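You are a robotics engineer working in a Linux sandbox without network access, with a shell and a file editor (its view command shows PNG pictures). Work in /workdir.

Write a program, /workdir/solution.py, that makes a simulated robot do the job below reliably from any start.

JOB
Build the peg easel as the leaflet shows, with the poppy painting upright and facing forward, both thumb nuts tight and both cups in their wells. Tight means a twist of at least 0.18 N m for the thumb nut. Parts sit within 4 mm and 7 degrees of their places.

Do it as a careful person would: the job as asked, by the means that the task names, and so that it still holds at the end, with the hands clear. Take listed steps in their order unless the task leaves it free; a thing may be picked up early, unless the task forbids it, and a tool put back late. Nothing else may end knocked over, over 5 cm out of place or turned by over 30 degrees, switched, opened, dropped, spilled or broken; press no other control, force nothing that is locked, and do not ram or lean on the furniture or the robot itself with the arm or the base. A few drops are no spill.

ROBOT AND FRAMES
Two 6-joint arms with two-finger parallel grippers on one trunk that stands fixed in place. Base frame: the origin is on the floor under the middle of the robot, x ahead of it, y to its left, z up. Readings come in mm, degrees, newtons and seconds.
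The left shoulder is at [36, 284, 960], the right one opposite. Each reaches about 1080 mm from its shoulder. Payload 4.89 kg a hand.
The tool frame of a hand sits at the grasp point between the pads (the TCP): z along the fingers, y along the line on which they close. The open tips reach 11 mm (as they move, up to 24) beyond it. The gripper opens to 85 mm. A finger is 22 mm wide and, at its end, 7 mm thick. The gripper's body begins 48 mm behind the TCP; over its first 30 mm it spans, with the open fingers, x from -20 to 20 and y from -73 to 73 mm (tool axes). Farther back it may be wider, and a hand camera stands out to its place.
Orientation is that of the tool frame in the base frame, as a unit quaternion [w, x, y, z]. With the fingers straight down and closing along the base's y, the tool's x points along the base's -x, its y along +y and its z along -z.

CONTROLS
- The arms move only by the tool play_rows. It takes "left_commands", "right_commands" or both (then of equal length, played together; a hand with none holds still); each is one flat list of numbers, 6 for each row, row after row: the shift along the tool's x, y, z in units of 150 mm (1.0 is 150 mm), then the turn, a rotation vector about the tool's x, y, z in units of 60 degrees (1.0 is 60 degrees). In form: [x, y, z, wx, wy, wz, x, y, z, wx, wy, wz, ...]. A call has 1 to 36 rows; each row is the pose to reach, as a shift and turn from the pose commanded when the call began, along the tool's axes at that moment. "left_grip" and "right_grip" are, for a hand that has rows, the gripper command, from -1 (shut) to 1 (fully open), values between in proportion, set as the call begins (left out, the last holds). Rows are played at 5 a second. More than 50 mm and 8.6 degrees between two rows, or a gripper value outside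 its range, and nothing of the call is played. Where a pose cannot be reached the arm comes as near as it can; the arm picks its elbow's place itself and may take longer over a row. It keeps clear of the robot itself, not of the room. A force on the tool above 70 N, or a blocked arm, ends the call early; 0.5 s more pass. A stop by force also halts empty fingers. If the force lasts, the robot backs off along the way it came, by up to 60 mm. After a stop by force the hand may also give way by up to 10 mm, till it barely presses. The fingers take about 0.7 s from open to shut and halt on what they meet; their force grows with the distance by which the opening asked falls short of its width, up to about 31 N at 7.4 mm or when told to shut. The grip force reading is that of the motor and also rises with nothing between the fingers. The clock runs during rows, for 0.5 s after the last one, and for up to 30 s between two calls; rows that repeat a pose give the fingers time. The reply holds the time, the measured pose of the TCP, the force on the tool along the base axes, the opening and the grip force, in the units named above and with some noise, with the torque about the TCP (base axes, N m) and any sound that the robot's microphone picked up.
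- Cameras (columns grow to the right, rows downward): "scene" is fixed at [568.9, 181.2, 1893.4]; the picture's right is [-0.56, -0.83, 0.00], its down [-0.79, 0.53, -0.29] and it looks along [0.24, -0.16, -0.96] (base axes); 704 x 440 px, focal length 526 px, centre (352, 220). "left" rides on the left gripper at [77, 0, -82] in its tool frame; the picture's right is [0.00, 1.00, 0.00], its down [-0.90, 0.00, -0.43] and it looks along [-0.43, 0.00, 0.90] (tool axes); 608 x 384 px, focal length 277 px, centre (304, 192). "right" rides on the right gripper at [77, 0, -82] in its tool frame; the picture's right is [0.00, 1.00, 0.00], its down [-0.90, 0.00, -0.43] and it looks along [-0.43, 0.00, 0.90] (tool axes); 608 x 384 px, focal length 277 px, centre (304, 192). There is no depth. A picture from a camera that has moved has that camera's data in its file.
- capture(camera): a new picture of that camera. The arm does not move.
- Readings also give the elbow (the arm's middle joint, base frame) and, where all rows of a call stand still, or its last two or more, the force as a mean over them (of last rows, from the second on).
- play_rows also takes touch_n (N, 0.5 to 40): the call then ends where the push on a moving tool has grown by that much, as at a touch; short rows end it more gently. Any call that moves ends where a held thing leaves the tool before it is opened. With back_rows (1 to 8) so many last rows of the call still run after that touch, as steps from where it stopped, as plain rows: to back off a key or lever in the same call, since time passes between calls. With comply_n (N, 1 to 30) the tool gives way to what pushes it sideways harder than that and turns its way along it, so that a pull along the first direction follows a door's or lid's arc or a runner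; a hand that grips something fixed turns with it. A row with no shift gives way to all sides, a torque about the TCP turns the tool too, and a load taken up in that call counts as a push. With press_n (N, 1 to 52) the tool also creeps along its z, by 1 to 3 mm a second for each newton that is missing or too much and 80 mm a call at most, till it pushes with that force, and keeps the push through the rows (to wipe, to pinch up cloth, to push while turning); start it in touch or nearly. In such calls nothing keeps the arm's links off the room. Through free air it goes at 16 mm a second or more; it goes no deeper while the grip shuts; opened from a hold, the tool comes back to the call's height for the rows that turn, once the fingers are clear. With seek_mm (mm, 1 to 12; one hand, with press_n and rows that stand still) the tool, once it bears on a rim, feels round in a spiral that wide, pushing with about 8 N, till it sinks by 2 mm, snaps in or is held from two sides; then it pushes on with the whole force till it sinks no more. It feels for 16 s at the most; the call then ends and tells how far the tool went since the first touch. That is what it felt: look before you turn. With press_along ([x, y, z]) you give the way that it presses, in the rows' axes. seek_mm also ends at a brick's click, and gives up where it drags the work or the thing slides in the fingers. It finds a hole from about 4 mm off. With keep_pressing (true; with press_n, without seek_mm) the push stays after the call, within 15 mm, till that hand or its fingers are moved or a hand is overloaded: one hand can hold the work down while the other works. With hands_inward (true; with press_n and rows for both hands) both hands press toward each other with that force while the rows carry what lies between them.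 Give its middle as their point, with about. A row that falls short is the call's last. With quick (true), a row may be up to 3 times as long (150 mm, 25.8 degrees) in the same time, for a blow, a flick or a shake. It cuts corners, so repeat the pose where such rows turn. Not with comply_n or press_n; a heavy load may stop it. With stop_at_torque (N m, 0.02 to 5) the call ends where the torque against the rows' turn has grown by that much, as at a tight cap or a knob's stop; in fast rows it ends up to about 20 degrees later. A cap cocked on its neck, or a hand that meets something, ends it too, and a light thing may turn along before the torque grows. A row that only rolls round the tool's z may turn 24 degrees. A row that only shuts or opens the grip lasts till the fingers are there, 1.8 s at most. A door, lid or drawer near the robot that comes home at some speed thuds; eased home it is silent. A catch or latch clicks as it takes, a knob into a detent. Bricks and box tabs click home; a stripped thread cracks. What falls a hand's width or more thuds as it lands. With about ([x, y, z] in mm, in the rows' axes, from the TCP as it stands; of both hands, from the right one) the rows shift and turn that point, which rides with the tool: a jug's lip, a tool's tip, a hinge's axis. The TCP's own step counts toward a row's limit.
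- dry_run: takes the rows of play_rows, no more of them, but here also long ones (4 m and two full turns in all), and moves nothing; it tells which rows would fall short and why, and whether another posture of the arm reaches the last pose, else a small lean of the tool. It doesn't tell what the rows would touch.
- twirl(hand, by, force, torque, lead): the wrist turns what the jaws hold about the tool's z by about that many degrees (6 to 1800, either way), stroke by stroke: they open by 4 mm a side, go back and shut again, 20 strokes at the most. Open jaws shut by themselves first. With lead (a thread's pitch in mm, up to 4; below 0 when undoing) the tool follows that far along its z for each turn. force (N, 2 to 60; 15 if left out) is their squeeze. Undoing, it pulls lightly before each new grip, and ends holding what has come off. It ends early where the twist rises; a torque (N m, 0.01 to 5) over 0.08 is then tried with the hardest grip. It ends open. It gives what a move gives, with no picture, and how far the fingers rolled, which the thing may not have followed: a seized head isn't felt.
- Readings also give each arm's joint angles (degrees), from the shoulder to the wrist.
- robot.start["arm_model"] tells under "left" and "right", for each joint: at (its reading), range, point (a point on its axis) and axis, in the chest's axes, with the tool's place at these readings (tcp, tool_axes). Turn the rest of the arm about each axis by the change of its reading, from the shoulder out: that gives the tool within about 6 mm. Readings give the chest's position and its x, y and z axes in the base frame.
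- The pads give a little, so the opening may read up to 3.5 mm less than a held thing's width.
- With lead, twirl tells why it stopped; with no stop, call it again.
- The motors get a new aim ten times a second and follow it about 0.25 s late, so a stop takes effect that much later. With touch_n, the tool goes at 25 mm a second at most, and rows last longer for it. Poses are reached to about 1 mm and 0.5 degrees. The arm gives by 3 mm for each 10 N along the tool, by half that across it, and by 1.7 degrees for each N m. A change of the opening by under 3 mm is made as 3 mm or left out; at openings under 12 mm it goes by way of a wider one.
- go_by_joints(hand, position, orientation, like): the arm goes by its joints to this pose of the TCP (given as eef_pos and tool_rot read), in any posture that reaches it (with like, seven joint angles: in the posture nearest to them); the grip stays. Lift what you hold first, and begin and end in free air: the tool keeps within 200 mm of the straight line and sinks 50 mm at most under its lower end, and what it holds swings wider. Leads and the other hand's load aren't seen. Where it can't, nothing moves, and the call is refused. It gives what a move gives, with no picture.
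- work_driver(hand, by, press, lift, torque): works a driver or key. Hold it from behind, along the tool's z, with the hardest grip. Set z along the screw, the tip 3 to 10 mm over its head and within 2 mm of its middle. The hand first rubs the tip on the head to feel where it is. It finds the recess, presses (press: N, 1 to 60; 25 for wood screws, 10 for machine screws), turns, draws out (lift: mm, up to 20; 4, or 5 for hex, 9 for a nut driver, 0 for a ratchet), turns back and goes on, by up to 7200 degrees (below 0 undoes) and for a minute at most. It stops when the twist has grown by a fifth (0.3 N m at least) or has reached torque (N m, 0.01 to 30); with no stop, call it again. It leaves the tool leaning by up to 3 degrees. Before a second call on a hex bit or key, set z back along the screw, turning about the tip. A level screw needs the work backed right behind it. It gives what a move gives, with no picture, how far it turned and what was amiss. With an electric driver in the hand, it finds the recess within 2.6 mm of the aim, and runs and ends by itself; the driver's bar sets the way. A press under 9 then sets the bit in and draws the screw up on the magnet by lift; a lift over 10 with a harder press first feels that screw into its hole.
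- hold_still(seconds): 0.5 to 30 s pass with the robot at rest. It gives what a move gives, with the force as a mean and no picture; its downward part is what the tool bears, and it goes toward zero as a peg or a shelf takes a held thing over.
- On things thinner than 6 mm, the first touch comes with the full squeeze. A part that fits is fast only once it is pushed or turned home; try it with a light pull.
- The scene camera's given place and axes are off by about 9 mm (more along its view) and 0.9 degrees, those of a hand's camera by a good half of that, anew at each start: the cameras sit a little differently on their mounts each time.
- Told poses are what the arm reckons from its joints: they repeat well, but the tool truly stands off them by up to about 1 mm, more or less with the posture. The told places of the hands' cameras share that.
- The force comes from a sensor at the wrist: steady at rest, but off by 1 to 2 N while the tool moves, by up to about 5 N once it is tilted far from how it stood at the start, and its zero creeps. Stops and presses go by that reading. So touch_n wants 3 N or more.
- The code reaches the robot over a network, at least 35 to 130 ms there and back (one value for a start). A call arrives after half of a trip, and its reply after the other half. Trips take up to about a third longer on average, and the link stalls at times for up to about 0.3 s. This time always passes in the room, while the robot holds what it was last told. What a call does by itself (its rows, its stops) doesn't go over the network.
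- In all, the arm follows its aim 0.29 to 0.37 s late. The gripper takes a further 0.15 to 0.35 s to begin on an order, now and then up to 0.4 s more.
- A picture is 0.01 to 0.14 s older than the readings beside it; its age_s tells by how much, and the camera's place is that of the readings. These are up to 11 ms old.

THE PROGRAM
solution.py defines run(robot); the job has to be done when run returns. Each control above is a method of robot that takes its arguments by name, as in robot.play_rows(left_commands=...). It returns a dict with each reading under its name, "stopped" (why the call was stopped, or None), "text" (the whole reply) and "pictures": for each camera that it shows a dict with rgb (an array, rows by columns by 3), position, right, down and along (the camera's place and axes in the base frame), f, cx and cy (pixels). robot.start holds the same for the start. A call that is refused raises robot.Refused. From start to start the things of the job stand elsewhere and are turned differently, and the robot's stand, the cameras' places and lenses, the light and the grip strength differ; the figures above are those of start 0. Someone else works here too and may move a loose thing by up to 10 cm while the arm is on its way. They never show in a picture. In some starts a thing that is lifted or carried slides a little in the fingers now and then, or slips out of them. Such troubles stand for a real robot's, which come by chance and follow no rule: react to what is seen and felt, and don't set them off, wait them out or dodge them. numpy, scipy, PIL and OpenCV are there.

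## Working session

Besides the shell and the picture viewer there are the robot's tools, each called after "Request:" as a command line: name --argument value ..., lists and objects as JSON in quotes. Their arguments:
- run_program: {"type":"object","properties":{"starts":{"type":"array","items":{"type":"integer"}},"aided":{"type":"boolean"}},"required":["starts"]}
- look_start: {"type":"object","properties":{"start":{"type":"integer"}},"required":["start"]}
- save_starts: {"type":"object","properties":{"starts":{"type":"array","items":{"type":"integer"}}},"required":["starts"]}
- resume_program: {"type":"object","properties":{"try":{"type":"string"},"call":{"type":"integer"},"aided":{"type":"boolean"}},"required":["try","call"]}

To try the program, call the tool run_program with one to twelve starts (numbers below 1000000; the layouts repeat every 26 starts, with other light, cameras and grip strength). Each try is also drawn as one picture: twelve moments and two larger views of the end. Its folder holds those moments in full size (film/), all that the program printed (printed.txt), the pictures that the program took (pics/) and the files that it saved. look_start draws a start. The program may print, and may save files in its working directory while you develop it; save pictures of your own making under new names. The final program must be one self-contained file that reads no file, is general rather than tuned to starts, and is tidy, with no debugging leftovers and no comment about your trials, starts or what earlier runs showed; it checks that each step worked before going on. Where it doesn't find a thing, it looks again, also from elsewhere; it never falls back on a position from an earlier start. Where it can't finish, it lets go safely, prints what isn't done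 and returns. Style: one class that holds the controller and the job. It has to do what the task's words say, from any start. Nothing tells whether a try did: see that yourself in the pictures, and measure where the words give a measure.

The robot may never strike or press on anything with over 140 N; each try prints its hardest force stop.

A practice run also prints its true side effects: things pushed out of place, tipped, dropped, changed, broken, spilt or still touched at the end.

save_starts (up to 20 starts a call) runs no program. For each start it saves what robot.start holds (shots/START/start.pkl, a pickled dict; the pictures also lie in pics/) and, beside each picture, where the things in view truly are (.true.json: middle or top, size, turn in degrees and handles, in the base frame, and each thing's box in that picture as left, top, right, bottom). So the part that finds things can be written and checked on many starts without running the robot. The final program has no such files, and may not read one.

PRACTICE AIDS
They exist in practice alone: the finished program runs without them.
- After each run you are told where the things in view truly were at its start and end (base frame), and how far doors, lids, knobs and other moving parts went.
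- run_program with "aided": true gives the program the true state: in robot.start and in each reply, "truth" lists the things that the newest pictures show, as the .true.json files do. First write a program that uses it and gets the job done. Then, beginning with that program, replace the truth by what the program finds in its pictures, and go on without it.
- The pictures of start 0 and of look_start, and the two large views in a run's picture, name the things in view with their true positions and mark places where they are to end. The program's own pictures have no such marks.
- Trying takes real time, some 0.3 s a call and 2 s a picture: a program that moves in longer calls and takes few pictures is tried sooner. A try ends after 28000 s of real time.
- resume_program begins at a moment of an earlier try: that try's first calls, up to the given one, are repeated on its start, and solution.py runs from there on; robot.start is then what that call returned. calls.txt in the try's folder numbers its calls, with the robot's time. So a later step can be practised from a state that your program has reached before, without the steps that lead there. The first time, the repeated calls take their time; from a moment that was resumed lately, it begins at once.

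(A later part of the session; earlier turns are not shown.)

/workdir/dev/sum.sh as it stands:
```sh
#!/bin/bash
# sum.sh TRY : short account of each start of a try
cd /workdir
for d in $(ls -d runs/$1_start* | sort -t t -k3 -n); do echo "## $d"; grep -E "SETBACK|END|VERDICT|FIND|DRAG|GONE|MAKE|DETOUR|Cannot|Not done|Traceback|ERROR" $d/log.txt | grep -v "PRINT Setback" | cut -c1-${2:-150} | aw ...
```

```bash
cd /workdir && dev/sum.sh 040 200 60; cat src/20_arm.py
```

```text
## runs/040_start52
[73] SETBACK in travel : the left arm was stopped: stopped in row 5 (left hand): the held thing left the tool; the commanded pose is now the measured one
[81] FIND AGAIN upright [894.68 160.55 748.  ] yaw 0.0 tilt 90.0
[93] FIND AGAIN cup [701.7  283.75 758.87] yaw 0.5 tilt 20.6
[163] SETBACK in travel : the left arm was stopped: stopped in row 7 (left hand): the held thing left the tool; the commanded pose is now the measured one
[171] FIND AGAIN upright [915.39  96.33 748.  ] yaw 0.0 tilt 90.0
[566] FIND AGAIN cup [701.72 283.1  759.89] yaw 0.8 tilt 20.0
[604] FIND AGAIN rail [857.71 188.22 748.  ] yaw 0.0 tilt 0.0
[630] SETBACK in travel : the left arm was stopped: stopped in row 8 (left hand): the held thing left the tool; the commanded pose is now the measured one
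[641] FIND AGAIN rail [861.19 140.66 748.  ] yaw 0.0 tilt 0.0
[660] FIND AGAIN rail [872.45 168.6  753.88] yaw 149.6 tilt 1.0
[1028] END t 2106.1 real 2424 pics 297
[1028] VERDICT OK upr 0.3 | upr 0.4 | peg 1.2 | peg 3.3 | led 0.8 | pai 1.1 | hol 0.6 | rai 1.4 | nut 0.9 | nut 0.7 | cup 1.3 | cup 0.8


def blobs(image, radius):
    """By how much each cell outshines all pairs of opposite cells this far away: lines and edges get nothing."""
    padded, (rows, columns) = np.pad(image, radius, mode="edge"), image.shape
    around = np.array([padded[i:i + rows, j:j + columns] for i, j, _ in np.int32(ring(radius, 24)[0] + radius + 0.5)])
    return image - np.minimum(around[:12], around[12:]).max(0)


class Setback(Exception):
    """A step did not work out."""


TROUBLES = Setback, ArithmeticError, LookupError, ValueError, cv2.error


class EaselBuilder:
    def __init__(self, robot):
        self.robot = robot
        self.reading = dict(robot.start)
        self.random = np.random.default_rng(0)
        self.links = {side: self.measure_links(side) for side in SIDES}
        self.aim = {side: self.tool(side) for side in SIDES}
        self.trim = {side: EYE for side in SIDES}
        self.mount = {side: EYE for side in SIDES}
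        self.held = {side: None for side in SIDES}
        self.things, self.lost, self.trail = [], [], []
        self.base = self.site = self.yaw = None
        self.doubt = self.berth = 0
        self.tasks = self.leaflet()
        self.table = Record(height=740.0, near=None, far=None)

    # ------------------------------------------------------------ kinematics

    def measure_links(self, side):
        model = self.robot.start["arm_model"][side]
        point, across = np.array(model["point"], float), np.array(model["axis"][1], float)
        flat = point - np.outer(point @ across, across)
        down = np.array(model["tool_axes"][2], float)
        wrist = point[5] + unit(model["axis"][5]) * (unit(model["axis"][5]) @ (point[6] - point[5]))
        return Record(root=point[0] + self.robot.start["chest position"], upper=length(flat[3] - flat[1]),
                      fore=length(flat[4] - flat[3]), offset=(wrist - point[0]) @ across,
                      wrist=length(wrist - point[5]), hand=(model["tcp"] - wrist) @ down,
                      limits=np.delete(np.array(model["range"], float), 2, axis=0))

    def solve_joints(self, side, poses):
        """Joint angles for tool poses, and how many mm of reach are to spare (negative: out of reach)."""
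        arm, sign = self.links[side], SIDES[side]
        poses = np.asarray(poses)
        x, z = poses[..., :3, 0], poses[..., :3, 2]
        wrist = poses[..., :3, 3] - arm.hand * z - arm.root
        heading = np.arctan2(wrist[..., 1], wrist[..., 0])
        heading = heading - np.arcsin(np.clip(arm.offset / length(wrist[..., :2]), -1, 1))
        ahead = np.stack([np.cos(heading), np.sin(heading), 0 * heading], -1)
        across = np.cross(UP, ahead)
        link = unit(np.cross(z, across))
        end = wrist - arm.wrist * link
        out, up = (end * ahead).sum(-1), end[..., 2]
        span = np.hypot(out, up)
        elbow = np.arccos(np.clip((span ** 2 - arm.upper ** 2 - arm.fore ** 2) / (2 * arm.upper * arm.fore), -1, 1))
        shoulder = np.arctan2(out, up) - np.arctan2(arm.fore * np.sin(elbow), arm.upper + arm.fore * np.cos(elbow))
        pitch = shoulder + elbow + np.pi / 2 - np.arctan2((link * ahead).sum(-1), link[..., 2])
        swing = np.arccos(np.clip(-sign * (z * across).sum(-1), -1, 1))
        roll = -sign * np.arctan2((np.cross(x, link) * z).sum(-1), -(link * x).sum(-1))
        joints = np.degrees(np.stack([-sign * heading, shoulder, elbow, pitch, swing, roll], -1))
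        joints[..., 3] = (joints[..., 3] + 75) % 360 - 75
        allowed = ((joints > arm.limits[:, 0] + 2.5) & (joints < arm.limits[:, 1] - 2.5)).all(-1)
        allowed &= (joints[..., 2] < 145) & (joints[..., 3] > 25) & (joints[..., 4] > 24) & (joints[..., 4] < 140)
        return joints, np.where(allowed, arm.upper + arm.fore - span - 3, -99.0)

    def skeleton(self, side, joints):
        """The tool's poses at these joint angles, and the ends of the arm's links."""
        arm, sign = self.links[side], SIDES[side]
        heading, shoulder, elbow, pitch, swing, roll = np.radians(joints).T[..., None]
        ahead = np.cos(heading) * [1, 0, 0] - sign * np.sin(heading) * [0, 1, 0]
        across = np.cos(heading) * [0, 1, 0] + sign * np.sin(heading) * [1, 0, 0]
        upper, fore, link, normal = (np.sin(a) * ahead + np.cos(a) * UP for a in (
            shoulder, shoulder + elbow, shoulder + elbow - pitch + np.pi / 2, shoulder + elbow - pitch + np.pi))
        bend = arm.root + arm.upper * upper
        end = bend + arm.fore * fore
        knuckle = end + arm.offset * across
        z = np.sin(swing) * normal - sign * np.cos(swing) * across
        out = np.cos(swing) * normal + sign * np.sin(swing) * across
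        x, y = -np.cos(roll) * link - np.sin(roll) * out, sign * (np.cos(roll) * out - np.sin(roll) * link)
        poses = np.tile(EYE, z.shape[:-1] + (1, 1))
        poses[..., :3, :] = np.stack([x, y, z, knuckle + arm.wrist * link + arm.hand * z], -1)
        return poses, np.stack([arm.root + 0 * bend, bend, end, knuckle, knuckle + arm.wrist * link], -2)

    def arm_balls(self, side, pose):
        """Balls that fill the arm behind the hand."""
        ends = self.skeleton(side, self.solve_joints(side, pose)[0])[1]
        return np.c_[ARM_BALLS[:, :5] @ ends, ARM_BALLS[:, 5] + self.berth]

    # ------------------------------------------------------------ readings and calls

    def tool(self, side):
        pose = shift(*self.reading[side + "_eef_pos"])
        pose[:3, :3] = Rotation.from_quat(np.roll(self.reading[side + "_tool_rot"], -1)).as_matrix()
        return pose

    def gap(self, side):
        return float(np.clip(self.reading[side + "_finger_gap"], 0, 85))

    def force(self, side):
        return np.array(self.reading[side + "_force"], float)

    def call(self, control, **arguments):
        try:
            reply = getattr(self.robot, control)(**arguments)
        except self.robot.Refused as refusal:
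            raise Setback(f"{control} was refused: {refusal}") from None
        self.reading.update(reply)
        for side, thing in self.held.items():
            if thing:
                thing.pose = self.tool(side) @ thing.grip
        return reply

    def play(self, side, poses, gap=None, **options):
        """Plays tool poses as rows, in as many calls as it takes; tells why it stopped, if it did."""
        poses = list(poses)
        if gap is not None:
            options[side + "_grip"] = float(np.clip(gap / 42.5 - 1, -1, 1))
        while poses:
            rows = np.array([untwist(inverse(self.aim[side]) @ pose) for pose in poses[:36]])
            too_far = np.flatnonzero(length(rows[:, 3:]) > 100)
            rows = rows[:too_far[0]] if len(too_far) else rows
            commands = (rows / [150, 150, 150, 60, 60, 60]).ravel().tolist()
            reply = self.call("play_rows", **{side + "_commands": commands}, **options)
            self.aim[side], poses = poses[len(rows) - 1], poses[len(rows):]
            short = "out of reach" in reply["text"] and max(apart(self.tool(side), self.aim[side])) > 2
            stopped = reply["stopped"]
            if "leant on" in reply["text"]:
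                stopped, self.berth = "it leant on something", min(self.berth + 6, 18)
            if stopped or short or "press_n" in options or "comply_n" in options:
                self.aim[side] = self.tool(side)
            if stopped:
                return stopped
            if short:
                raise Setback(f"the {side} hand fell short of its goal")
        return None

    def line(self, side, goal, step=25.0, **options):
        """Moves the tool straight to goal, by step mm a row."""
        self.make_way(side, [goal])
        start = self.aim[side]
        way = untwist(inverse(start) @ goal)
        count = int(np.ceil(max(length(way[:3]) / step, length(way[3:]) / min(step / 3, 6), 0.5)))
        return self.play(side, [start @ twist(way * (k + 1) / count) for k in range(count)], **options)

    def ease(self, side, free):
        """Takes the push off a tool that has given way under it; free is the force that it read without a push."""
        tool = self.tool(side)
        push = (self.force(side) - free) @ tool[:3, :3]
        self.aim[side] = tool
        if length(push) > 4:
            self.aim[side] = tool @ shift(*-push * COMPLIANCE)
            self.play(side, [tool] * 2)
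            self.aim[side] = self.tool(side)

    def set_gap(self, side, gap):
        if gap == 0 or abs(gap - self.gap(side)) > 3:
            self.play(side, [self.aim[side]] * 2, gap)

    # ------------------------------------------------------------ clearance and free moves

    def body(self, side, pose, gap, load=None):
        """Balls that fill an arm with its tool at pose, and points of its load (a model and its grip)."""
        hand = hand_balls(round(gap))
        balls = [np.c_[carry(pose, hand[:, :3]), hand[:, 3]], self.arm_balls(side, pose)]
        if load:
            balls.append(dots(carry(pose @ load[1], load[0])))
        return np.vstack(balls)

    def load(self, side):
        thing = self.held[side]
        return thing and (carry(inverse(thing.pose), self.cloud(thing)), thing.grip)

    def family(self, thing):
        """A thing with all that is mounted on it."""
        return [thing] + [t for t in self.things if t.seat is not None and thing.model is BASE]

    def cloud(self, thing):
        return np.vstack([carry(self.where(t), t.model.cloud) for t in self.family(thing)])

    def where(self, thing):
        return thing.pose if thing.seat is None else self.base.pose @ thing.seat

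    def room(self, balls, without=(), ground=1):
        """The least distance of balls from the things, the leaflet and (times ground) the table and its boards."""
        centres, radii = balls[:, :3], balls[:, 3]
        height = centres[:, 2] - self.table.height
        before = np.maximum(self.table.near - centres[:, 0], 0) if self.table.near else 0
        least = ground * (np.where(before > 0, np.hypot(np.maximum(height, 0), before), height) - radii).min()
        if self.table.far:
            behind = (self.table.far + 0.55 * height - centres[:, 0]) * 0.87 - radii
            least = min(least, np.maximum(behind, height - 290 - radii).min())
        return self.room_among(balls, without, least, ground)

    def room_among(self, balls, without, least=50.0, ground=1):
        """The least distance of balls from the things, if it is under least."""
        centres, radii = balls[:, :3], balls[:, 3]
        for thing in self.things:
            if any(thing is t for t in without):
                continue
            pose = self.where(thing)
            near = length(centres - carry(pose, thing.model.middle)) - radii - thing.model.radius < least
            if near.any():
                for place, half, is_rod in thing.model.solids:
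                    gap = (distances(centres[near], pose @ place, half, is_rod) - radii[near]).min()
                    least = min(least, gap * (ground if thing.model is BOARD else 1))
        return least

    def other_arm(self, side, pose=None):
        """Balls for the other arm and its load, where it is or with its tool at pose."""
        other = OTHER[side]
        balls = self.body(other, self.aim[other] if pose is None else pose, self.gap(other), self.load(other))
        return balls[(balls[:, 3] > 10) | (np.arange(len(balls)) % 4 == 0)]

    def between(self, balls, other):
        """The least distance between the balls of two arms."""
        some = balls[(balls[:, 3] > 10) | (np.arange(len(balls)) % 4 == 0)]
        return (length(some[:, None, :3] - other[:, :3]) - some[:, 3:] - other[:, 3]).min()

    def free_room(self, side, pose, other, gap=None):
        """The clearance from everything else of an arm and what it holds, or the space between its empty fingers."""
        thing, gap = self.held[side], self.gap(side) if gap is None else gap
        balls = self.body(side, pose, gap, self.load(side) or (span(gap), EYE))
        return min(self.between(balls, other) - 15, self.room(balls, self.family(thing) if thing else ()))

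    def arm_room(self, side, poses):
        """How far an arm stays from the other one with its tool at these poses."""
        other = self.other_arm(side)
        return min(self.between(self.body(side, pose, self.gap(side), self.load(side)), other) for pose in poses)

    def make_way(self, side, poses):
        """Sends the other arm aside if this one would come too near to it at one of these poses."""
        if self.arm_room(side, poses) < 10 and not self.park(OTHER[side]) and self.arm_room(side, poses) < 0:
            raise Setback("the arms block each other")

    def joint_leg(self, side, a, b, step):
        """Tool poses from joints a to joints b, easing in and out."""
        rough = self.skeleton(side, np.linspace(a, b, 9))[0]
        shifts = length(np.diff(rough[:, :3, 3], axis=0))
        turns = np.degrees(np.arccos(np.clip(((rough[1:, :3, :3] * rough[:-1, :3, :3]).sum((1, 2)) - 1) / 2, -1, 1)))
        count = int(np.ceil(8 * max(shifts.max() / step, turns.max() / min(step / 5, 7), 1 / 8)))
        speeds = np.r_[0.35, 0.7, np.ones(count - 1), 0.7, 0.35]
        return self.skeleton(side, a + np.outer(np.cumsum(speeds) / speeds.sum(), b - a))[0]

    def corners(self, side, start, goal):
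        """Poses by way of which the tool might get round what stands between start and goal."""
        a, b = self.solve_joints(side, [start, goal])[0]
        poses = [shift(z=h) @ pose @ shift(x, 0, -z) for pose in (start, goal)
                 for x, z, h in ((0, 45, 0), (0, 100, 0), (0, 90, 80), (50, 70, 0))]
        middles = list(self.skeleton(side, np.linspace(a, b, 5)[1:-1])[0])
        rests = [self.rest_pose(side) @ turn("z", roll) for roll in (0, 90, -90)]
        for pose in [start, goal] + middles + rests:
            inward = unit((self.links[side].root - pose[:3, 3]) * [1, 1, 0])
            moves = (50, 0), (120, 0), (200, 0), (280, 0), (110, 70), (200, 70), (290, 70), (260, 160), (40, 150)
            poses += [shift(*h * UP + d * inward) @ pose for h, d in moves]
        return poses

    def route(self, side, goal, margin=6):
        """Joint angles of the corners of a clear way to goal, or None. A load keeps low and over the table."""
        start, other, thing = self.aim[side], self.other_arm(side), self.held[side]
        ends = [self.free_room(side, pose, other) for pose in (start, goal)]
        if self.solve_joints(side, goal)[1] < 0 or ends[1] < 0:
            return None

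        def is_clear(pose):
            gone = length(pose[:3, 3] - [start[:3, 3], goal[:3, 3]])
            wanted = min(margin, *(0.8 * np.minimum(ends, 15) - 1 + margin / 130 * gone + 0.2 * np.minimum(ends, 0)))
            return self.free_room(side, pose, other) >= wanted

        def is_open(a, b):
            poses = self.joint_leg(side, a, b, 22)
            return all(is_clear(poses[k]) for k in sorted(range(len(poses)), key=lambda k: -((k + 1) & -(k + 1))))

        joints = self.solve_joints(side, [start, goal])[0]
        if is_open(*joints):
            return joints
        poses = self.corners(side, start, goal)
        spares = self.solve_joints(side, poses)[1]
        poses = [start, goal] + [pose for pose, spare in zip(poses, spares) if spare > 0 and is_clear(pose)]
        joints = self.solve_joints(side, poses)[0]
        costs = length((joints[:, None] - joints) * [1, 1, 0.6, 0.4, 0.4, 0.3]) + 4
        if thing:
            x, _, z = np.array([carry(pose @ thing.grip, thing.model.middle) for pose in poses]).T
            costs += np.clip(self.table.near + 50 - x, 0, 60) + 0.03 * (z - self.table.height)
        tried = set()
        while len(tried) < 300:
            before = dijkstra(costs, indices=0, return_predecessors=True)[1]
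            if before[1] < 0:
                return None
            way = [1]
            while way[0]:
                way.insert(0, before[way[0]])
            for leg in [leg for leg in zip(way, way[1:]) if leg not in tried]:
                tried.add(leg)
                if not is_open(*joints[list(leg)]):
                    costs[leg] = np.inf
                    break
            else:
                return joints[way]
        return None

    def travel(self, side, goal, gap=None):
        """Takes the tool to goal by a clear way, sending the other arm aside if need be."""
        if gap is not None and gap < self.gap(side):
            self.set_gap(side, gap)
            if self.gap(side) > gap + 5:
                self.draw_back(side, 85)
                raise Setback("something stands between the fingers")
        for margin, aside in ((20, False), (20, not self.held[OTHER[side]]), (6, False), (6, True)):
            if aside:
                self.park_other(side)
            way = self.route(side, goal, margin)
            if way is not None:
                break
        else:
            raise Setback(f"no clear way for the {side} hand")
        self.follow(side, way)
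        if gap is not None:
            self.set_gap(side, gap)

    def follow(self, side, way):
        """Moves an arm through the corners of a route."""
        for a, b in zip(way, way[1:]):
            self.trail.append((side, self.aim[side]))
            stopped = self.play(side, self.joint_leg(side, a, b, 28 if self.held[side] else 42))
            if stopped:
                raise Setback(f"the {side} arm was stopped: {stopped}")
            miss = apart(self.tool(side), self.aim[side])[0]
            if miss > 2:
                meant, self.aim[side] = self.aim[side], self.tool(side)
                if miss > 15 or self.line(side, meant, step=8):
                    raise Setback(f"the {side} hand fell short of its goal")

    def rest_pose(self, side):
        return shift(500, 470 * SIDES[side], self.table.height + 300) @ DOWN

    def park(self, side):
        """Takes an arm aside; tells whether it is there."""
        goal = self.rest_pose(side)
        if apart(self.aim[side], goal)[0] < 12:
            return True
        for margin in (20, 6):
            way = self.route(side, goal, margin)
            if way is not None:
                self.follow(side, way)
                return True
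        return False

    def park_other(self, side):
        """Takes the other arm aside; if this one is in the way it goes first, or both go back the way they came."""
        for hand, pose in [(side, self.rest_pose(side))] + self.trail[:-17:-1]:
            if self.park(OTHER[side]):
                return
            way = self.route(hand, pose)
            if way is not None:
                self.follow(hand, way)
        raise Setback("the arms block each other")
```

```bash
cd /workdir && cat src/30_see.py src/40_find.py
```

```text
    # ------------------------------------------------------------ pictures and edge fitting

    def capture(self, side):
        """A picture of a hand's camera; the hand's aim is set to where the camera's place says it is."""
        shot = self.call("capture", camera=side)["pictures"][side]
        told, other = frame(shot["position"], shot["along"], shot["down"]) @ self.trim[side], OTHER[side]
        self.aim[side] = told @ inverse(LENS)
        return Record(side=side, rgb=np.asarray(shot["rgb"]), f=shot["f"], gap=self.gap(side), layers={},
                      centre=np.array([shot["cx"], shot["cy"]]) - 0.5, told=told, error=EYE, tools=dict(self.aim),
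                      read=self.tool(side) @ LENS, other=self.body(other, self.aim[other], self.gap(other)))

    def trim_cameras(self, pictures):
        """Takes out a steady offset between the place that a camera tells and the one that its hand's pose gives."""
        for side in SIDES:
            own = [picture for picture in pictures if picture.side == side]
            slopes = np.reshape([np.c_[p.told[:3, :3], np.eye(3)] for p in own], (-1, 6))
            errors = np.ravel([(p.read - p.told)[:3, 3] for p in own])
            offset = np.linalg.solve(slopes.T @ slopes + np.diag([0.02] * 3 + [0.2] * 3), slopes.T @ errors)[:3]
            if length(offset) > 0.9:
                self.trim[side], self.aim[side] = shift(*offset), self.tool(side)
                for picture in own:
                    picture.told = picture.told @ self.trim[side]

    def lens(self, picture):
        return picture.told @ self.mount[picture.side] @ picture.error

    def layer(self, picture, name):
        """A picture prepared for one purpose: how much it shows of some colour, or a mask of the fingers or of the
        backdrop (the floor and wide grey faces, against which a cup's colour tells nothing)."""
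        if name not in picture.layers:
            if name == "fingers":
                mask = finger_mask(picture.gap, LENS @ self.mount[picture.side], picture)
                image = cv2.dilate(mask, np.ones((7, 7), np.uint8))
            elif name == "backdrop":
                lens, pixels = self.lens(picture), np.dstack(np.indices(picture.rgb.shape[:2])[::-1])
                sights = np.dstack([(pixels - picture.centre) / picture.f, np.ones(pixels.shape[:2])]) @ lens[:3, :3].T
                depths = (lens[2, 3] - self.table.height) / np.maximum(-sights[..., 2], 0.01)
                ahead = lens[0, 3] + sights[..., 0] * depths
                grey = np.uint8(self.layer(picture, "metal") > 0.4)
                wide = cv2.morphologyEx(grey, cv2.MORPH_OPEN, np.ones((61, 61), np.uint8))
                image = np.float32(cv2.dilate(wide | (ahead < (self.table.near or 0)), np.ones((5, 5), np.uint8)))
            else:
                image = cv2.GaussianBlur(np.float32(picture.rgb), (0, 0), 0.7)
                r, g, b = cv2.split(image + 4)
                if name == "red":
                    image = np.clip(13 * (r - 2 * g + b) / (r + g + b) - 0.75, 0, 1)
                elif name == "brass":
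                    glare = (g > 0.955 * r) & (r > 0.93 * g) & (g > 190) & (b < 0.9 * g)
                    image = np.maximum(np.clip(10 * (g - b) / (g + b) - 2.2, 0, 1) * (r > 0.9 * g), glare)
                elif name in ("wood", "board"):
                    image = r + g - 1.6 * b
                elif name == "metal":
                    r, g, b = cv2.split(np.log(cv2.GaussianBlur(image, (0, 0), 1.0) + 8))
                    pink, warm = (r + b) / 2 - g, r - b
                    table = min(np.percentile(np.r_[0, pink[(warm < 0.15) & (g > 4.6)]], 25), -0.04)
                    image = np.float32(np.clip(60 * (pink - table - 0.022), 0, 1) * np.clip(12 * (0.24 - warm), 0, 1))
                elif name == "rim":
                    image = np.maximum(b - cv2.GaussianBlur(b, (0, 0), 1.6), 0)
                elif name == "canvas":
                    image = b
            picture.layers[name] = image
        return picture.layers[name]

    def shown_at(self, picture, name, points):
        return sample(self.layer(picture, name), project(picture, self.lens(picture), points[None])[0])[0]

    def pose_in(self, picture, thing):
        for side, held in self.held.items():
            if held is thing:
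                return picture.tools[side] @ thing.grip
        return self.where(thing)

    def unblocked(self, eye, points, balls, poses):
        """Which points can be seen from eye past an arm's balls and past things, given as pairs of model and pose."""
        rays = points - eye
        balls = balls[(balls[:, 3] > 3) & (length(balls[:, :3] - eye) - balls[:, 3] < length(rays).max(initial=0))]
        along = np.clip(rays @ (balls[:, :3] - eye).T / (rays ** 2).sum(1)[:, None], 0, 1)
        free = (length(eye + along[..., None] * rays[:, None] - balls[:, :3]) > balls[:, 3] + 1).all(1)
        for model, pose in poses:
            middle = carry(pose, model.middle) - eye
            along = np.clip(rays @ middle / (rays ** 2).sum(1), 0, 1)
            if model is not BOARD and (length(along[:, None] * rays - middle) < model.radius).any():
                for place, half, is_rod in model.solids:
                    free &= ~hidden(points, eye, pose @ place, half, is_rod)
        return free

    def in_sight(self, picture, points, without=None, border=4):
        """Which points the picture shows, hidden neither by an arm nor by a thing other than without."""
        lens = self.lens(picture)
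        pixels, depth = project(picture, lens, points)
        size = np.array(picture.rgb.shape[1::-1])
        seen = (depth > 25) & (depth < 650) & ((pixels > border) & (pixels < size - 1 - border)).all(-1)
        u, v = np.int32(np.clip(pixels, 0, size - 1) + 0.5).T
        seen &= self.layer(picture, "fingers")[v, u] == 0
        if seen.any():
            poses = [(t.model, self.pose_in(picture, t)) for t in self.things if t is not without]
            seen[seen] = self.unblocked(lens[:3, 3], points[seen], picture.other, poses)
        return seen

    def match(self, picture, thing, reach, slack=0):
        """The edges of the picture within reach pixels of a thing's outline, shifted as a whole by up to slack."""
        pose, lens, model = self.pose_in(picture, thing), self.lens(picture), thing.model
        points, tangents, out, kinds = outline(model, carry(inverse(pose), lens[:3, 3]), picture.f)
        world = carry(pose, points)
        is_floor = (kinds == 0) & (model is CUP and 2 in kinds)
        seen = self.in_sight(picture, world + 20 * is_floor[:, None] * unit(lens[:3, 3] - world), thing)
        if seen.sum() < 5:
            return None
        points, world, kinds = points[seen], world[seen], kinds[seen]
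        pixels = project(picture, lens, world)[0]
        along = unit(project(picture, lens, carry(pose, points + tangents[seen]))[0] - pixels)
        normals = along[:, ::-1] * [1, -1]
        outward = project(picture, lens, carry(pose, points + out[seen]))[0] - pixels
        normals *= np.where((outward * normals).sum(1) < 0, -1, 1)[:, None]
        steps = np.arange(-reach - slack - 2, reach + slack + 2.1, 0.5)
        spots = pixels[:, None] + steps[:, None] * normals[:, None]

        def slope(name):
            profile = sum(sample(self.layer(picture, name), spots + k * along[:, None]) for k in (-0.8, 0.8))
            return (profile[:, :-2] - profile[:, 2:]) / 2

        colours = slope("colours")
        strength = length(colours)
        if model.colour == "wood":
            strength *= np.where((colours @ [1, 1, -1.6] < 0) & (kinds[:, None] > 0), 0.4, 1)
        elif model.colour in ("red", "brass"):
            tinted = np.clip(cv2.blur(slope(model.colour), (7, 1)) * 8, 0.3, 2)
            strength *= np.choose(kinds[:, None], [1, tinted, colours.sum(2) > 0])
        shiny = model is CUP and pose[2, 2] > 0.6 and 2 in kinds
        if shiny:
            strength = np.where(kinds[:, None] == 2, 2 * sample(self.layer(picture, "rim"), spots)[:, 1:-1], strength)
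        steps, rows = steps[1:-1], np.arange(len(points))
        centres = np.zeros(len(points))
        if slack:
            shifts = np.indices((2 * slack + 1,) * 2).reshape(2, -1).T - slack
            shifts = shifts[length(shifts) <= slack]
            soft = cv2.blur(np.float32(strength / (strength + 20)), (5, 1))
            votes = soft[rows, np.int32(np.round((shifts @ normals.T - steps[0]) * 2))].mean(1)
            centres = normals @ shifts[np.argmax(votes * (1 - 0.1 * length(shifts) / slack))]
        inner = strength[:, 1:-1]
        peaks = (inner >= strength[:, :-2]) & (inner > strength[:, 2:])
        best = 1 + np.argmax(peaks * inner * np.exp(-((steps[1:-1] - centres[:, None]) / reach) ** 2), axis=1)
        before, top, after = (strength[rows, best + k] for k in (-1, 0, 1))
        offsets = steps[best] + np.clip(0.25 * (after - before) / np.maximum(2 * top - before - after, 1e-3), -1, 1)
        found = peaks[rows, best - 1] & (top > 6) & (np.abs(offsets - centres) < reach + 0.5)
        worth = np.choose(kinds, [0.4, 0.1, 1.0] if shiny else [0.4, 0.5, 0.7] if model is CUP else [0.5, 1.0, 2.5])
        raised = (world[:, 2] > self.table.height + BOARD_THICKNESS + 3) | (model is BOARD)
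        return Record(picture=picture, thing=thing, points=points, normals=normals, offsets=offsets,
                      pixels=pixels + offsets[:, None] * normals, weights=found * np.minimum(top / 18, 1),
                      worth=worth * np.where(raised, 1, 0.3))

    def unknown(self, owner, key, spread, pivot=EYE):
        """An unknown of a fit: the pose owner[key] may be off by about spread (mm, degrees) in the axes of pivot."""
        return Record(owner=owner, key=key, spread=np.array(spread, float), pivot=pivot, start=owner[key],
                      x=np.zeros(6), thing=None)

    def freedom(self, thing, spread, pivot=None):
        """The unknown for a thing's grip, seat or pose, as it is held, mounted or loose."""
        if self.is_held(thing):
            key, middle = "grip", shift(z=12)
        elif thing.seat is not None:
            key, middle = "seat", thing.seat
        else:
            key, middle = "pose", shift(*carry(thing.pose, thing.model.middle))
        unknown = self.unknown(vars(thing), key, spread, middle if pivot is None else pivot)
        unknown.thing = thing
        return unknown

    def drifts(self, pictures):
        """The unknowns for how far the arms' postures put the cameras off, against that of the first picture."""
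        for picture in pictures:
            picture.error = EYE
        return [self.unknown(vars(p), "error", [1.2, 1.2, 1.2, 0.15, 0.15, 0.15]) for p in pictures[1:]]

    def residuals(self, match, unknowns):
        """Pixel errors of matched edges and their slopes over the unknowns."""
        picture, thing = match.picture, match.thing
        pose, lens = self.pose_in(picture, thing), self.lens(picture)
        world = carry(pose, match.points)
        pixels, depth = project(picture, lens, world)
        errors = ((pixels - match.pixels) * match.normals).sum(1)
        inward = -((pixels - picture.centre) * match.normals).sum(1)
        push = np.c_[match.normals * picture.f, inward] / depth[:, None] @ lens[:3, :3].T
        slopes = np.zeros((len(errors), 6 * len(unknowns)))
        for k, unknown in enumerate(unknowns):
            if unknown.owner is vars(picture) or unknown.key == picture.side:
                sign, pivot = -1, lens
            elif unknown.thing is thing:
                sign, pivot = 1, pose @ inverse(getattr(thing, unknown.key)) @ unknown.pivot @ shift(*unknown.x[:3])
            elif unknown.thing is not None and unknown.thing.model is BASE and thing.seat is not None:
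                sign, pivot = 1, unknown.pivot @ shift(*unknown.x[:3])
            else:
                continue
            lever = np.radians(np.cross(world - pivot[:3, 3], push))
            slopes[:, 6 * k:6 * k + 6] = sign * np.c_[push @ pivot[:3, :3], lever @ pivot[:3, :3]]
        return errors, slopes

    def fit(self, pictures, unknowns, reaches=(5, 3, 2, 1.5), slack=0, also=()):
        """Adjusts the unknowns till the outlines of their things (and of also) lie on the pictures' edges."""
        things = [u.thing for u in unknowns if u.thing] + list(also)
        prior = np.concatenate([0.5 / u.spread for u in unknowns]) ** 2
        for stage, reach in enumerate(reaches):
            matches = [self.match(p, t, reach, 0 if stage else slack) for p in pictures for t in things]
            matches = [m for m in matches if m]
            if not matches:
                break
            trust = np.concatenate([m.weights for m in matches])
            for scale in (2 + slack * (not stage), 0.6, 0.35, 0.35):
                errors, slopes = (np.concatenate(p) for p in zip(*(self.residuals(m, unknowns) for m in matches)))
                weighted = slopes.T * trust / (1 + (errors / (scale * reach)) ** 2) ** 2
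                x = np.concatenate([u.x for u in unknowns])
                x -= np.linalg.solve(weighted @ slopes + np.diag(prior), weighted @ errors + prior * x)
                for unknown, part in zip(unknowns, x.reshape(-1, 6)):
                    unknown.x = part
                    step = unknown.pivot @ twist(part) @ inverse(unknown.pivot)
                    unknown.owner[unknown.key] = step @ unknown.start if unknown.thing else unknown.start @ step
        for side, thing in self.held.items():
            if thing:
                thing.pose = self.aim[side] @ thing.grip

    def agreement(self, pictures, thing, tolerance=1.0):
        """The share of a thing's outline that lies on edges of the pictures, and how many points tell."""
        hits, total = 0.0, 0.0
        for match in filter(None, (self.match(picture, thing, 2.5) for picture in pictures)):
            hits += (match.worth * match.weights * np.exp(-(match.offsets / (1.3 * tolerance)) ** 4)).sum()
            total += match.worth.sum()
        return hits / (total + 3), total

    # ------------------------------------------------------------ finding things

    def new_thing(self, model, pose):
        return Record(model=model, pose=pose, grip=None, seat=None)

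    def all_of(self, model):
        return [thing for thing in self.things if thing.model is model]

    def is_held(self, thing):
        return any(thing is held for held in self.held.values())

    def middle(self, thing):
        return carry(self.where(thing), thing.model.middle)

    def from_above(self, picture, name, grid, height):
        """A layer of a picture as seen from straight above at this height, and how well it is seen."""
        lens = self.lens(picture)
        points = np.dstack([*grid, np.full(grid[0].shape, height)])
        pixels, depth = project(picture, lens, points)
        size = np.array(picture.rgb.shape[1::-1])
        u, v = np.int32(np.clip(pixels, 0, size - 1)).transpose(2, 0, 1)
        known = (depth > 30) & ((pixels > 2) & (pixels < size - 3)).all(-1)
        for mask in ("fingers", "backdrop") if name == "metal" else ("fingers",):
            known &= self.layer(picture, mask)[v, u] == 0
        weight = known * np.clip((lens[2, 3] - height) / length(points - lens[:3, 3]) - 0.45, 0, 0.4)
        return sample(cv2.GaussianBlur(self.layer(picture, name), (0, 0), 0.8), pixels), np.float32(weight)

    def grid(self, window, cell):
        (x0, y0), (x1, y1) = window
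        return np.meshgrid(np.arange(x0, x1, cell), np.arange(y0, y1, cell), indexing="ij")

    def slopes_from_above(self, pictures, colour, grid, height):
        """The mean direction of the edges at a height; doubled angles for colours of no fixed contrast."""
        total, weights = 0, 0.15
        for picture in pictures:
            image, weight = self.from_above(picture, colour, grid, height)
            slope = np.gradient(cv2.GaussianBlur(image, (0, 0), 0.7))
            slope = slope[0] + 1j * slope[1]
            slope /= np.abs(slope) + 10
            total = total + (slope ** 2 if colour == "canvas" else -slope) * weight
            weights = weights + weight
        return np.complex64(total / weights)

    def outline_guesses(self, model, rest, pictures, window, count):
        """Poses at which a model's outline from above suits the pictures."""
        cell = 3.0
        pad = int(model.radius / cell) + 3
        grid = self.grid(np.array(window) + [[-pad * cell], [pad * cell]], cell)
        points, _, out, kinds = outline(model, carry(inverse(rest), [0, 0, 9000]), 1e5)
        points, out = carry(rest, points), unit(out @ rest[:3, :3].T * [1, 1, 0])
        keep = (kinds > 0) & (length(out) > 0.5) & (points[:, 2] > 3)
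        keep &= (kinds == 2) | (np.arange(len(kinds)) % 3 == 0)
        spots, normals = (a[keep, 0] + 1j * a[keep, 1] for a in (points, out))
        floor = self.table.height + (0 if model is BASE or model is BOARD else 4)
        levels = floor + 8 * np.round(points[keep, 2] / 8 + 0.01)
        slopes = {level: self.slopes_from_above(pictures, model.colour, grid, level) for level in set(levels)}
        rows, columns = np.array(grid[0].shape) - 2 * pad
        power = 2 if model.colour == "canvas" else 1
        found = []
        for yaw in range(0, 360, 3):
            rotation = np.exp(1j * np.radians(yaw))
            score = np.zeros((rows, columns), np.complex64)
            for spot, normal, level in zip(spots * rotation / cell, (normals * rotation) ** -power, levels):
                i, j = round(spot.real) + pad, round(spot.imag) + pad
                score += slopes[level][i:i + rows, j:j + columns] * np.complex64(normal)
            score = np.ascontiguousarray(score.real)
            cells = np.argwhere(score >= cv2.dilate(score, np.ones((7, 7), np.uint8)))
            for i, j in cells[np.argsort(-score[tuple(cells.T)])[:4 * count]]:
                found.append((score[i, j], grid[0][i + pad, j + pad], grid[1][i + pad, j + pad], yaw))
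        chosen = []
        for _, x, y, yaw in sorted(found, reverse=True)[:60 * count]:
            pose = shift(x, y, floor) @ turn("z", yaw) @ rest
            same = [c for c in chosen if length(carry(c, model.middle) - carry(pose, model.middle)) < 15]
            if len(chosen) < count and len(same) < 3 and all(apart(pose, c)[1] > 50 for c in same):
                if not self.crowded(self.new_thing(model, pose)):
                    chosen.append(pose)
        return chosen

    def rays(self, pictures, thing):
        """Sight lines through a thing and its surroundings, with how much of the thing's colour each one shows."""
        model = thing.model
        disc = np.indices((27, 27, 1)).reshape(3, -1).T / 13 - [1, 1, 0]
        disc = disc[length(disc) <= 1] * (model.radius + 5)
        rows = [np.zeros((0, 8))]
        for view, picture in enumerate(pictures):
            lens, pose = self.lens(picture), self.pose_in(picture, thing)
            middle = carry(pose, model.middle)
            points = carry(frame(middle, middle - lens[:3, 3], lens[:3, 1]), disc)
            points = points[self.in_sight(picture, points + 6 * unit(lens[:3, 3] - points), thing, border=1)]
            if model is CUP and len(points):
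                points = points[self.shown_at(picture, "backdrop", points) < 0.5]
            if len(points) > 40 and length(middle - lens[:3, 3]) < 460:
                tints = np.clip(self.shown_at(picture, model.colour, points), 0, 1)
                since = self.where(thing) @ inverse(pose)
                eyes = np.tile(np.r_[carry(since, lens[:3, 3]), view], (len(points), 1))
                rows.append(np.c_[carry(since, points), eyes, tints])
        rows = np.vstack(rows)
        return Record(points=rows[:, :3], eyes=rows[:, 3:6], views=rows[:, 6], tints=rows[:, 7])

    def covered(self, rays, model, pose):
        """Which sight lines would show the colour of a model at pose."""
        back = inverse(pose)
        ends, eyes = carry(back, 2 * rays.points - rays.eyes), carry(back, rays.eyes)
        if model is CUP:
            return gleaming(ends, eyes, back[:3, 2])
        return np.any([hidden(ends, eyes, place, half + 0.5, True) for place, half in model.rods], axis=0)

    def overlap(self, rays, model, pose):
        """How well the silhouettes of a model at pose and its colour cover each other, from 0 to 1."""
        covered = self.covered(rays, model, pose)
        return covered @ rays.tints / (np.maximum(covered, rays.tints).sum() + 10)

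    def centred(self, rays, model, pose):
        """The pose shifted so that the model's silhouettes are centred on the patches of its colour."""
        covered, stiffness, pull = self.covered(rays, model, pose), np.eye(3), np.zeros(3)
        for view in np.unique(rays.views):
            seen, meant = rays.tints * (rays.views == view), covered * (rays.views == view)
            if min(seen.sum(), meant.sum()) > 5:
                sight = unit(seen @ (rays.points - rays.eyes))
                across = seen.sum() * (np.eye(3) - np.outer(sight, sight))
                stiffness += across
                pull += across @ ((seen / seen.sum() - meant / meant.sum()) @ rays.points)
        return shift(*np.linalg.solve(stiffness, pull)) @ pose

    def spots(self, colour, pictures, window, count):
        """Points at which the pictures agree on a patch of a colour; on the easel they may lie at any height."""
        grid = self.grid(window, 3.0)
        on_easel = length(np.dstack(grid) - self.base.pose[:2, 3]) < 140
        tallest = self.cloud(self.base)[:, 2].max() + 20 if on_easel.any() else 0
        heights, votes = np.arange(self.table.height + 12, max(tallest, self.table.height + 60), 21), []
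        for level, height in enumerate(heights):
            views = [self.from_above(picture, colour, grid, height) for picture in pictures]
            vote = sum(image * weight for image, weight in views) / (0.2 + sum(weight for _, weight in views))
            votes.append(blobs(cv2.GaussianBlur(vote, (0, 0), 1.8), 10) * (on_easel | (level < 3)))
        score = np.max(votes, axis=0)
        cells = np.argwhere((score >= cv2.dilate(score, np.ones((15, 15), np.uint8))) & (score > 0.05))
        return [np.array([grid[0][i, j], grid[1][i, j], heights[np.argmax([vote[i, j] for vote in votes])]])
                for i, j in cells[np.argsort(-score[tuple(cells.T)])[:count]]]

    def spot_guesses(self, model, pictures, window, count):
        """Poses at which a small coloured part covers spots of its colour."""
        axes = [turn("z", a) @ turn("y", b) for b, step in ((0, 360), (180, 360), (90, 20), (45, 30), (135, 45))
                for a in range(0, 360, step)]
        into, out, poses = shift(*model.middle), shift(*-model.middle), []
        for spot in self.spots(model.colour, pictures, window, count):
            start = shift(*spot) @ shift(z=-13 * (model is CUP)) @ out
            for _ in range(3):
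                rays = self.rays(pictures, self.new_thing(model, start))
                start = self.centred(rays, model, start)
            tries = [self.centred(rays, model, self.centred(rays, model, start @ into @ axis @ out)) for axis in axes]
            poses += [pose for pose in tries[:1] if self.overlap(rays, model, pose) > 0.5]
            for pose in sorted(tries, key=lambda pose: -self.overlap(rays, model, pose))[:4 + 4 * (model is CUP)]:
                best = self.overlap(rays, model, pose)
                for size in np.linspace(1, 0.2, 60 if best > 0.3 else 0):
                    other = pose @ into @ twist(self.random.normal(size=6) * size * [1, 1, 1, 8, 8, 0]) @ out
                    share = self.overlap(rays, model, other)
                    if share > best:
                        best, pose = share, other
                if best > 0.3:
                    poses.append(pose)
        return poses

    def crowded(self, thing):
        """Whether a thing would lie inside another one."""
        model = thing.model
        points, bulk = carry(thing.pose, 0.8 * model.cloud + 0.2 * model.middle), model.solids[0][0][:3, 3]
        others = [t for t in self.things if t is not thing and (t.model is BOARD) == (model is BOARD)
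                  and {t.model.name, model.name} != {PEG.name, BLOCK.name}]
        if any(t.model is model and length(carry(self.where(t), bulk) - carry(thing.pose, bulk)) < 13 for t in others):
            return True
        depth = np.min([distances(points, self.where(t) @ place, half, is_rod)
                        for t in others for place, half, is_rod in t.model.solids] + [np.ones(len(points))], axis=0)
        return (depth < 0).mean() > 0.3 or depth.min() < -6

    def colours_at(self, pictures, thing, points):
        """The colours of those points of a thing that the pictures show."""
        colours = [np.zeros((0, 3))]
        for picture in pictures:
            pose, lens = self.pose_in(picture, thing), self.lens(picture)
            world = carry(pose, points)
            seen = self.in_sight(picture, world, thing)
            seen &= ~np.any([hidden(points, carry(inverse(pose), lens[:3, 3]), *s) for s in thing.model.solids], axis=0)
            if seen.any():
                colours.append(self.shown_at(picture, "colours", world[seen]))
        return np.vstack(colours)

    def likeness(self, pictures, thing):
        """How well the pictures bear out a thing's pose, from 0 to 1, by its edges and its colours."""
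        model = thing.model
        share = self.agreement(pictures, thing)[0]
        if model is PAINTING:
            front, back = (self.colours_at(pictures, thing, np.array(list(product(range(-75, 76, 15), [y], (22, 32)))))
                           @ [0, 1, -1.35] > 0 for y in (-8, 8))
            return share * (0.5 + front.sum() + (~back).sum()) / (1 + len(front) + len(back))
        if model.round and not (model is CUP and self.is_held(thing)):
            pose = self.where(thing)
            overturned = model is CUP and pose[2, 2] < -0.6
            return 0.4 * share + 0.6 * self.overlap(self.rays(pictures, thing), model, pose) - 0.04 * overturned
        return share

    def settle(self, pictures, thing, rough=False, drifts=()):
        """Fits the pose of a thing that rests somewhere, and tells its likeness."""
        lean = 20 if thing.model.round else 0.05 if thing.model is BASE or thing.model is BOARD else 3
        rise, before = 0.5 if thing.model is BASE or thing.model is BOARD else 4, self.where(thing)
        self.fit(pictures, [self.freedom(thing, [6, 6, rise, lean, lean, max(lean, 4)]), *drifts],
                 (5, 4, 3, 2, 1.5) if rough else (3, 2, 1.5), slack=5 if rough else 0)
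        if thing.model.round and thing.seat is None:
            thing.pose = frame(thing.pose[:3, 3], thing.pose[:3, 2], before[:3, 1])
        return self.likeness(pictures, thing)

    def unstick(self, pictures, thing, likeness):
        """Fits a thing again in case it has caught on the wrong edges: turned over if its ends look alike, and
        from poses nearby if it just falls short."""
        model, start, starts = thing.model, thing.pose, []
        if model is CUP or model is NUT:
            starts += [start @ shift(z=2 * model.middle[2] + extra) @ DOWN for extra in (0, 5)[:1 + (model is NUT)]]
        if 0.7 * model.enough < likeness < model.enough + 0.05:
            starts += [shift(*hop) @ start for hop in ring(5, 6)[0]]
        tries = [(likeness, 0, start)]
        for thing.pose in starts:
            tries.append((self.settle(pictures, thing), -len(tries), thing.pose))
        likeness, _, thing.pose = max(tries)
        return likeness

    def search(self, model, pictures, window, rests, count=5):
        """Candidates for things of a model, with their likeness, the best first."""
        if model.round:
            poses = self.spot_guesses(model, pictures, window, count)
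        else:
            poses = [pose for rest in rests for pose in self.outline_guesses(model, rest, pictures, window, count)]
        things = [self.new_thing(model, pose) for pose in poses]
        found = [[self.settle(pictures, thing, rough=not model.round), thing] for thing in things]
        for rank, pair in enumerate(sorted(found, key=lambda pair: -pair[0])):
            if rank < 3 or model.round and pair[0] > model.enough:
                pair[0] = self.unstick(pictures, pair[1], pair[0])
        return sorted((pair for pair in found if self.is_on_table(pair[1])), key=lambda pair: -pair[0])

    def is_on_table(self, thing):
        lowest = carry(thing.pose, thing.model.cloud)[:, 2].min()
        return lowest > self.table.height - 4 and self.middle(thing)[0] > (self.table.near or 0) - 2
```

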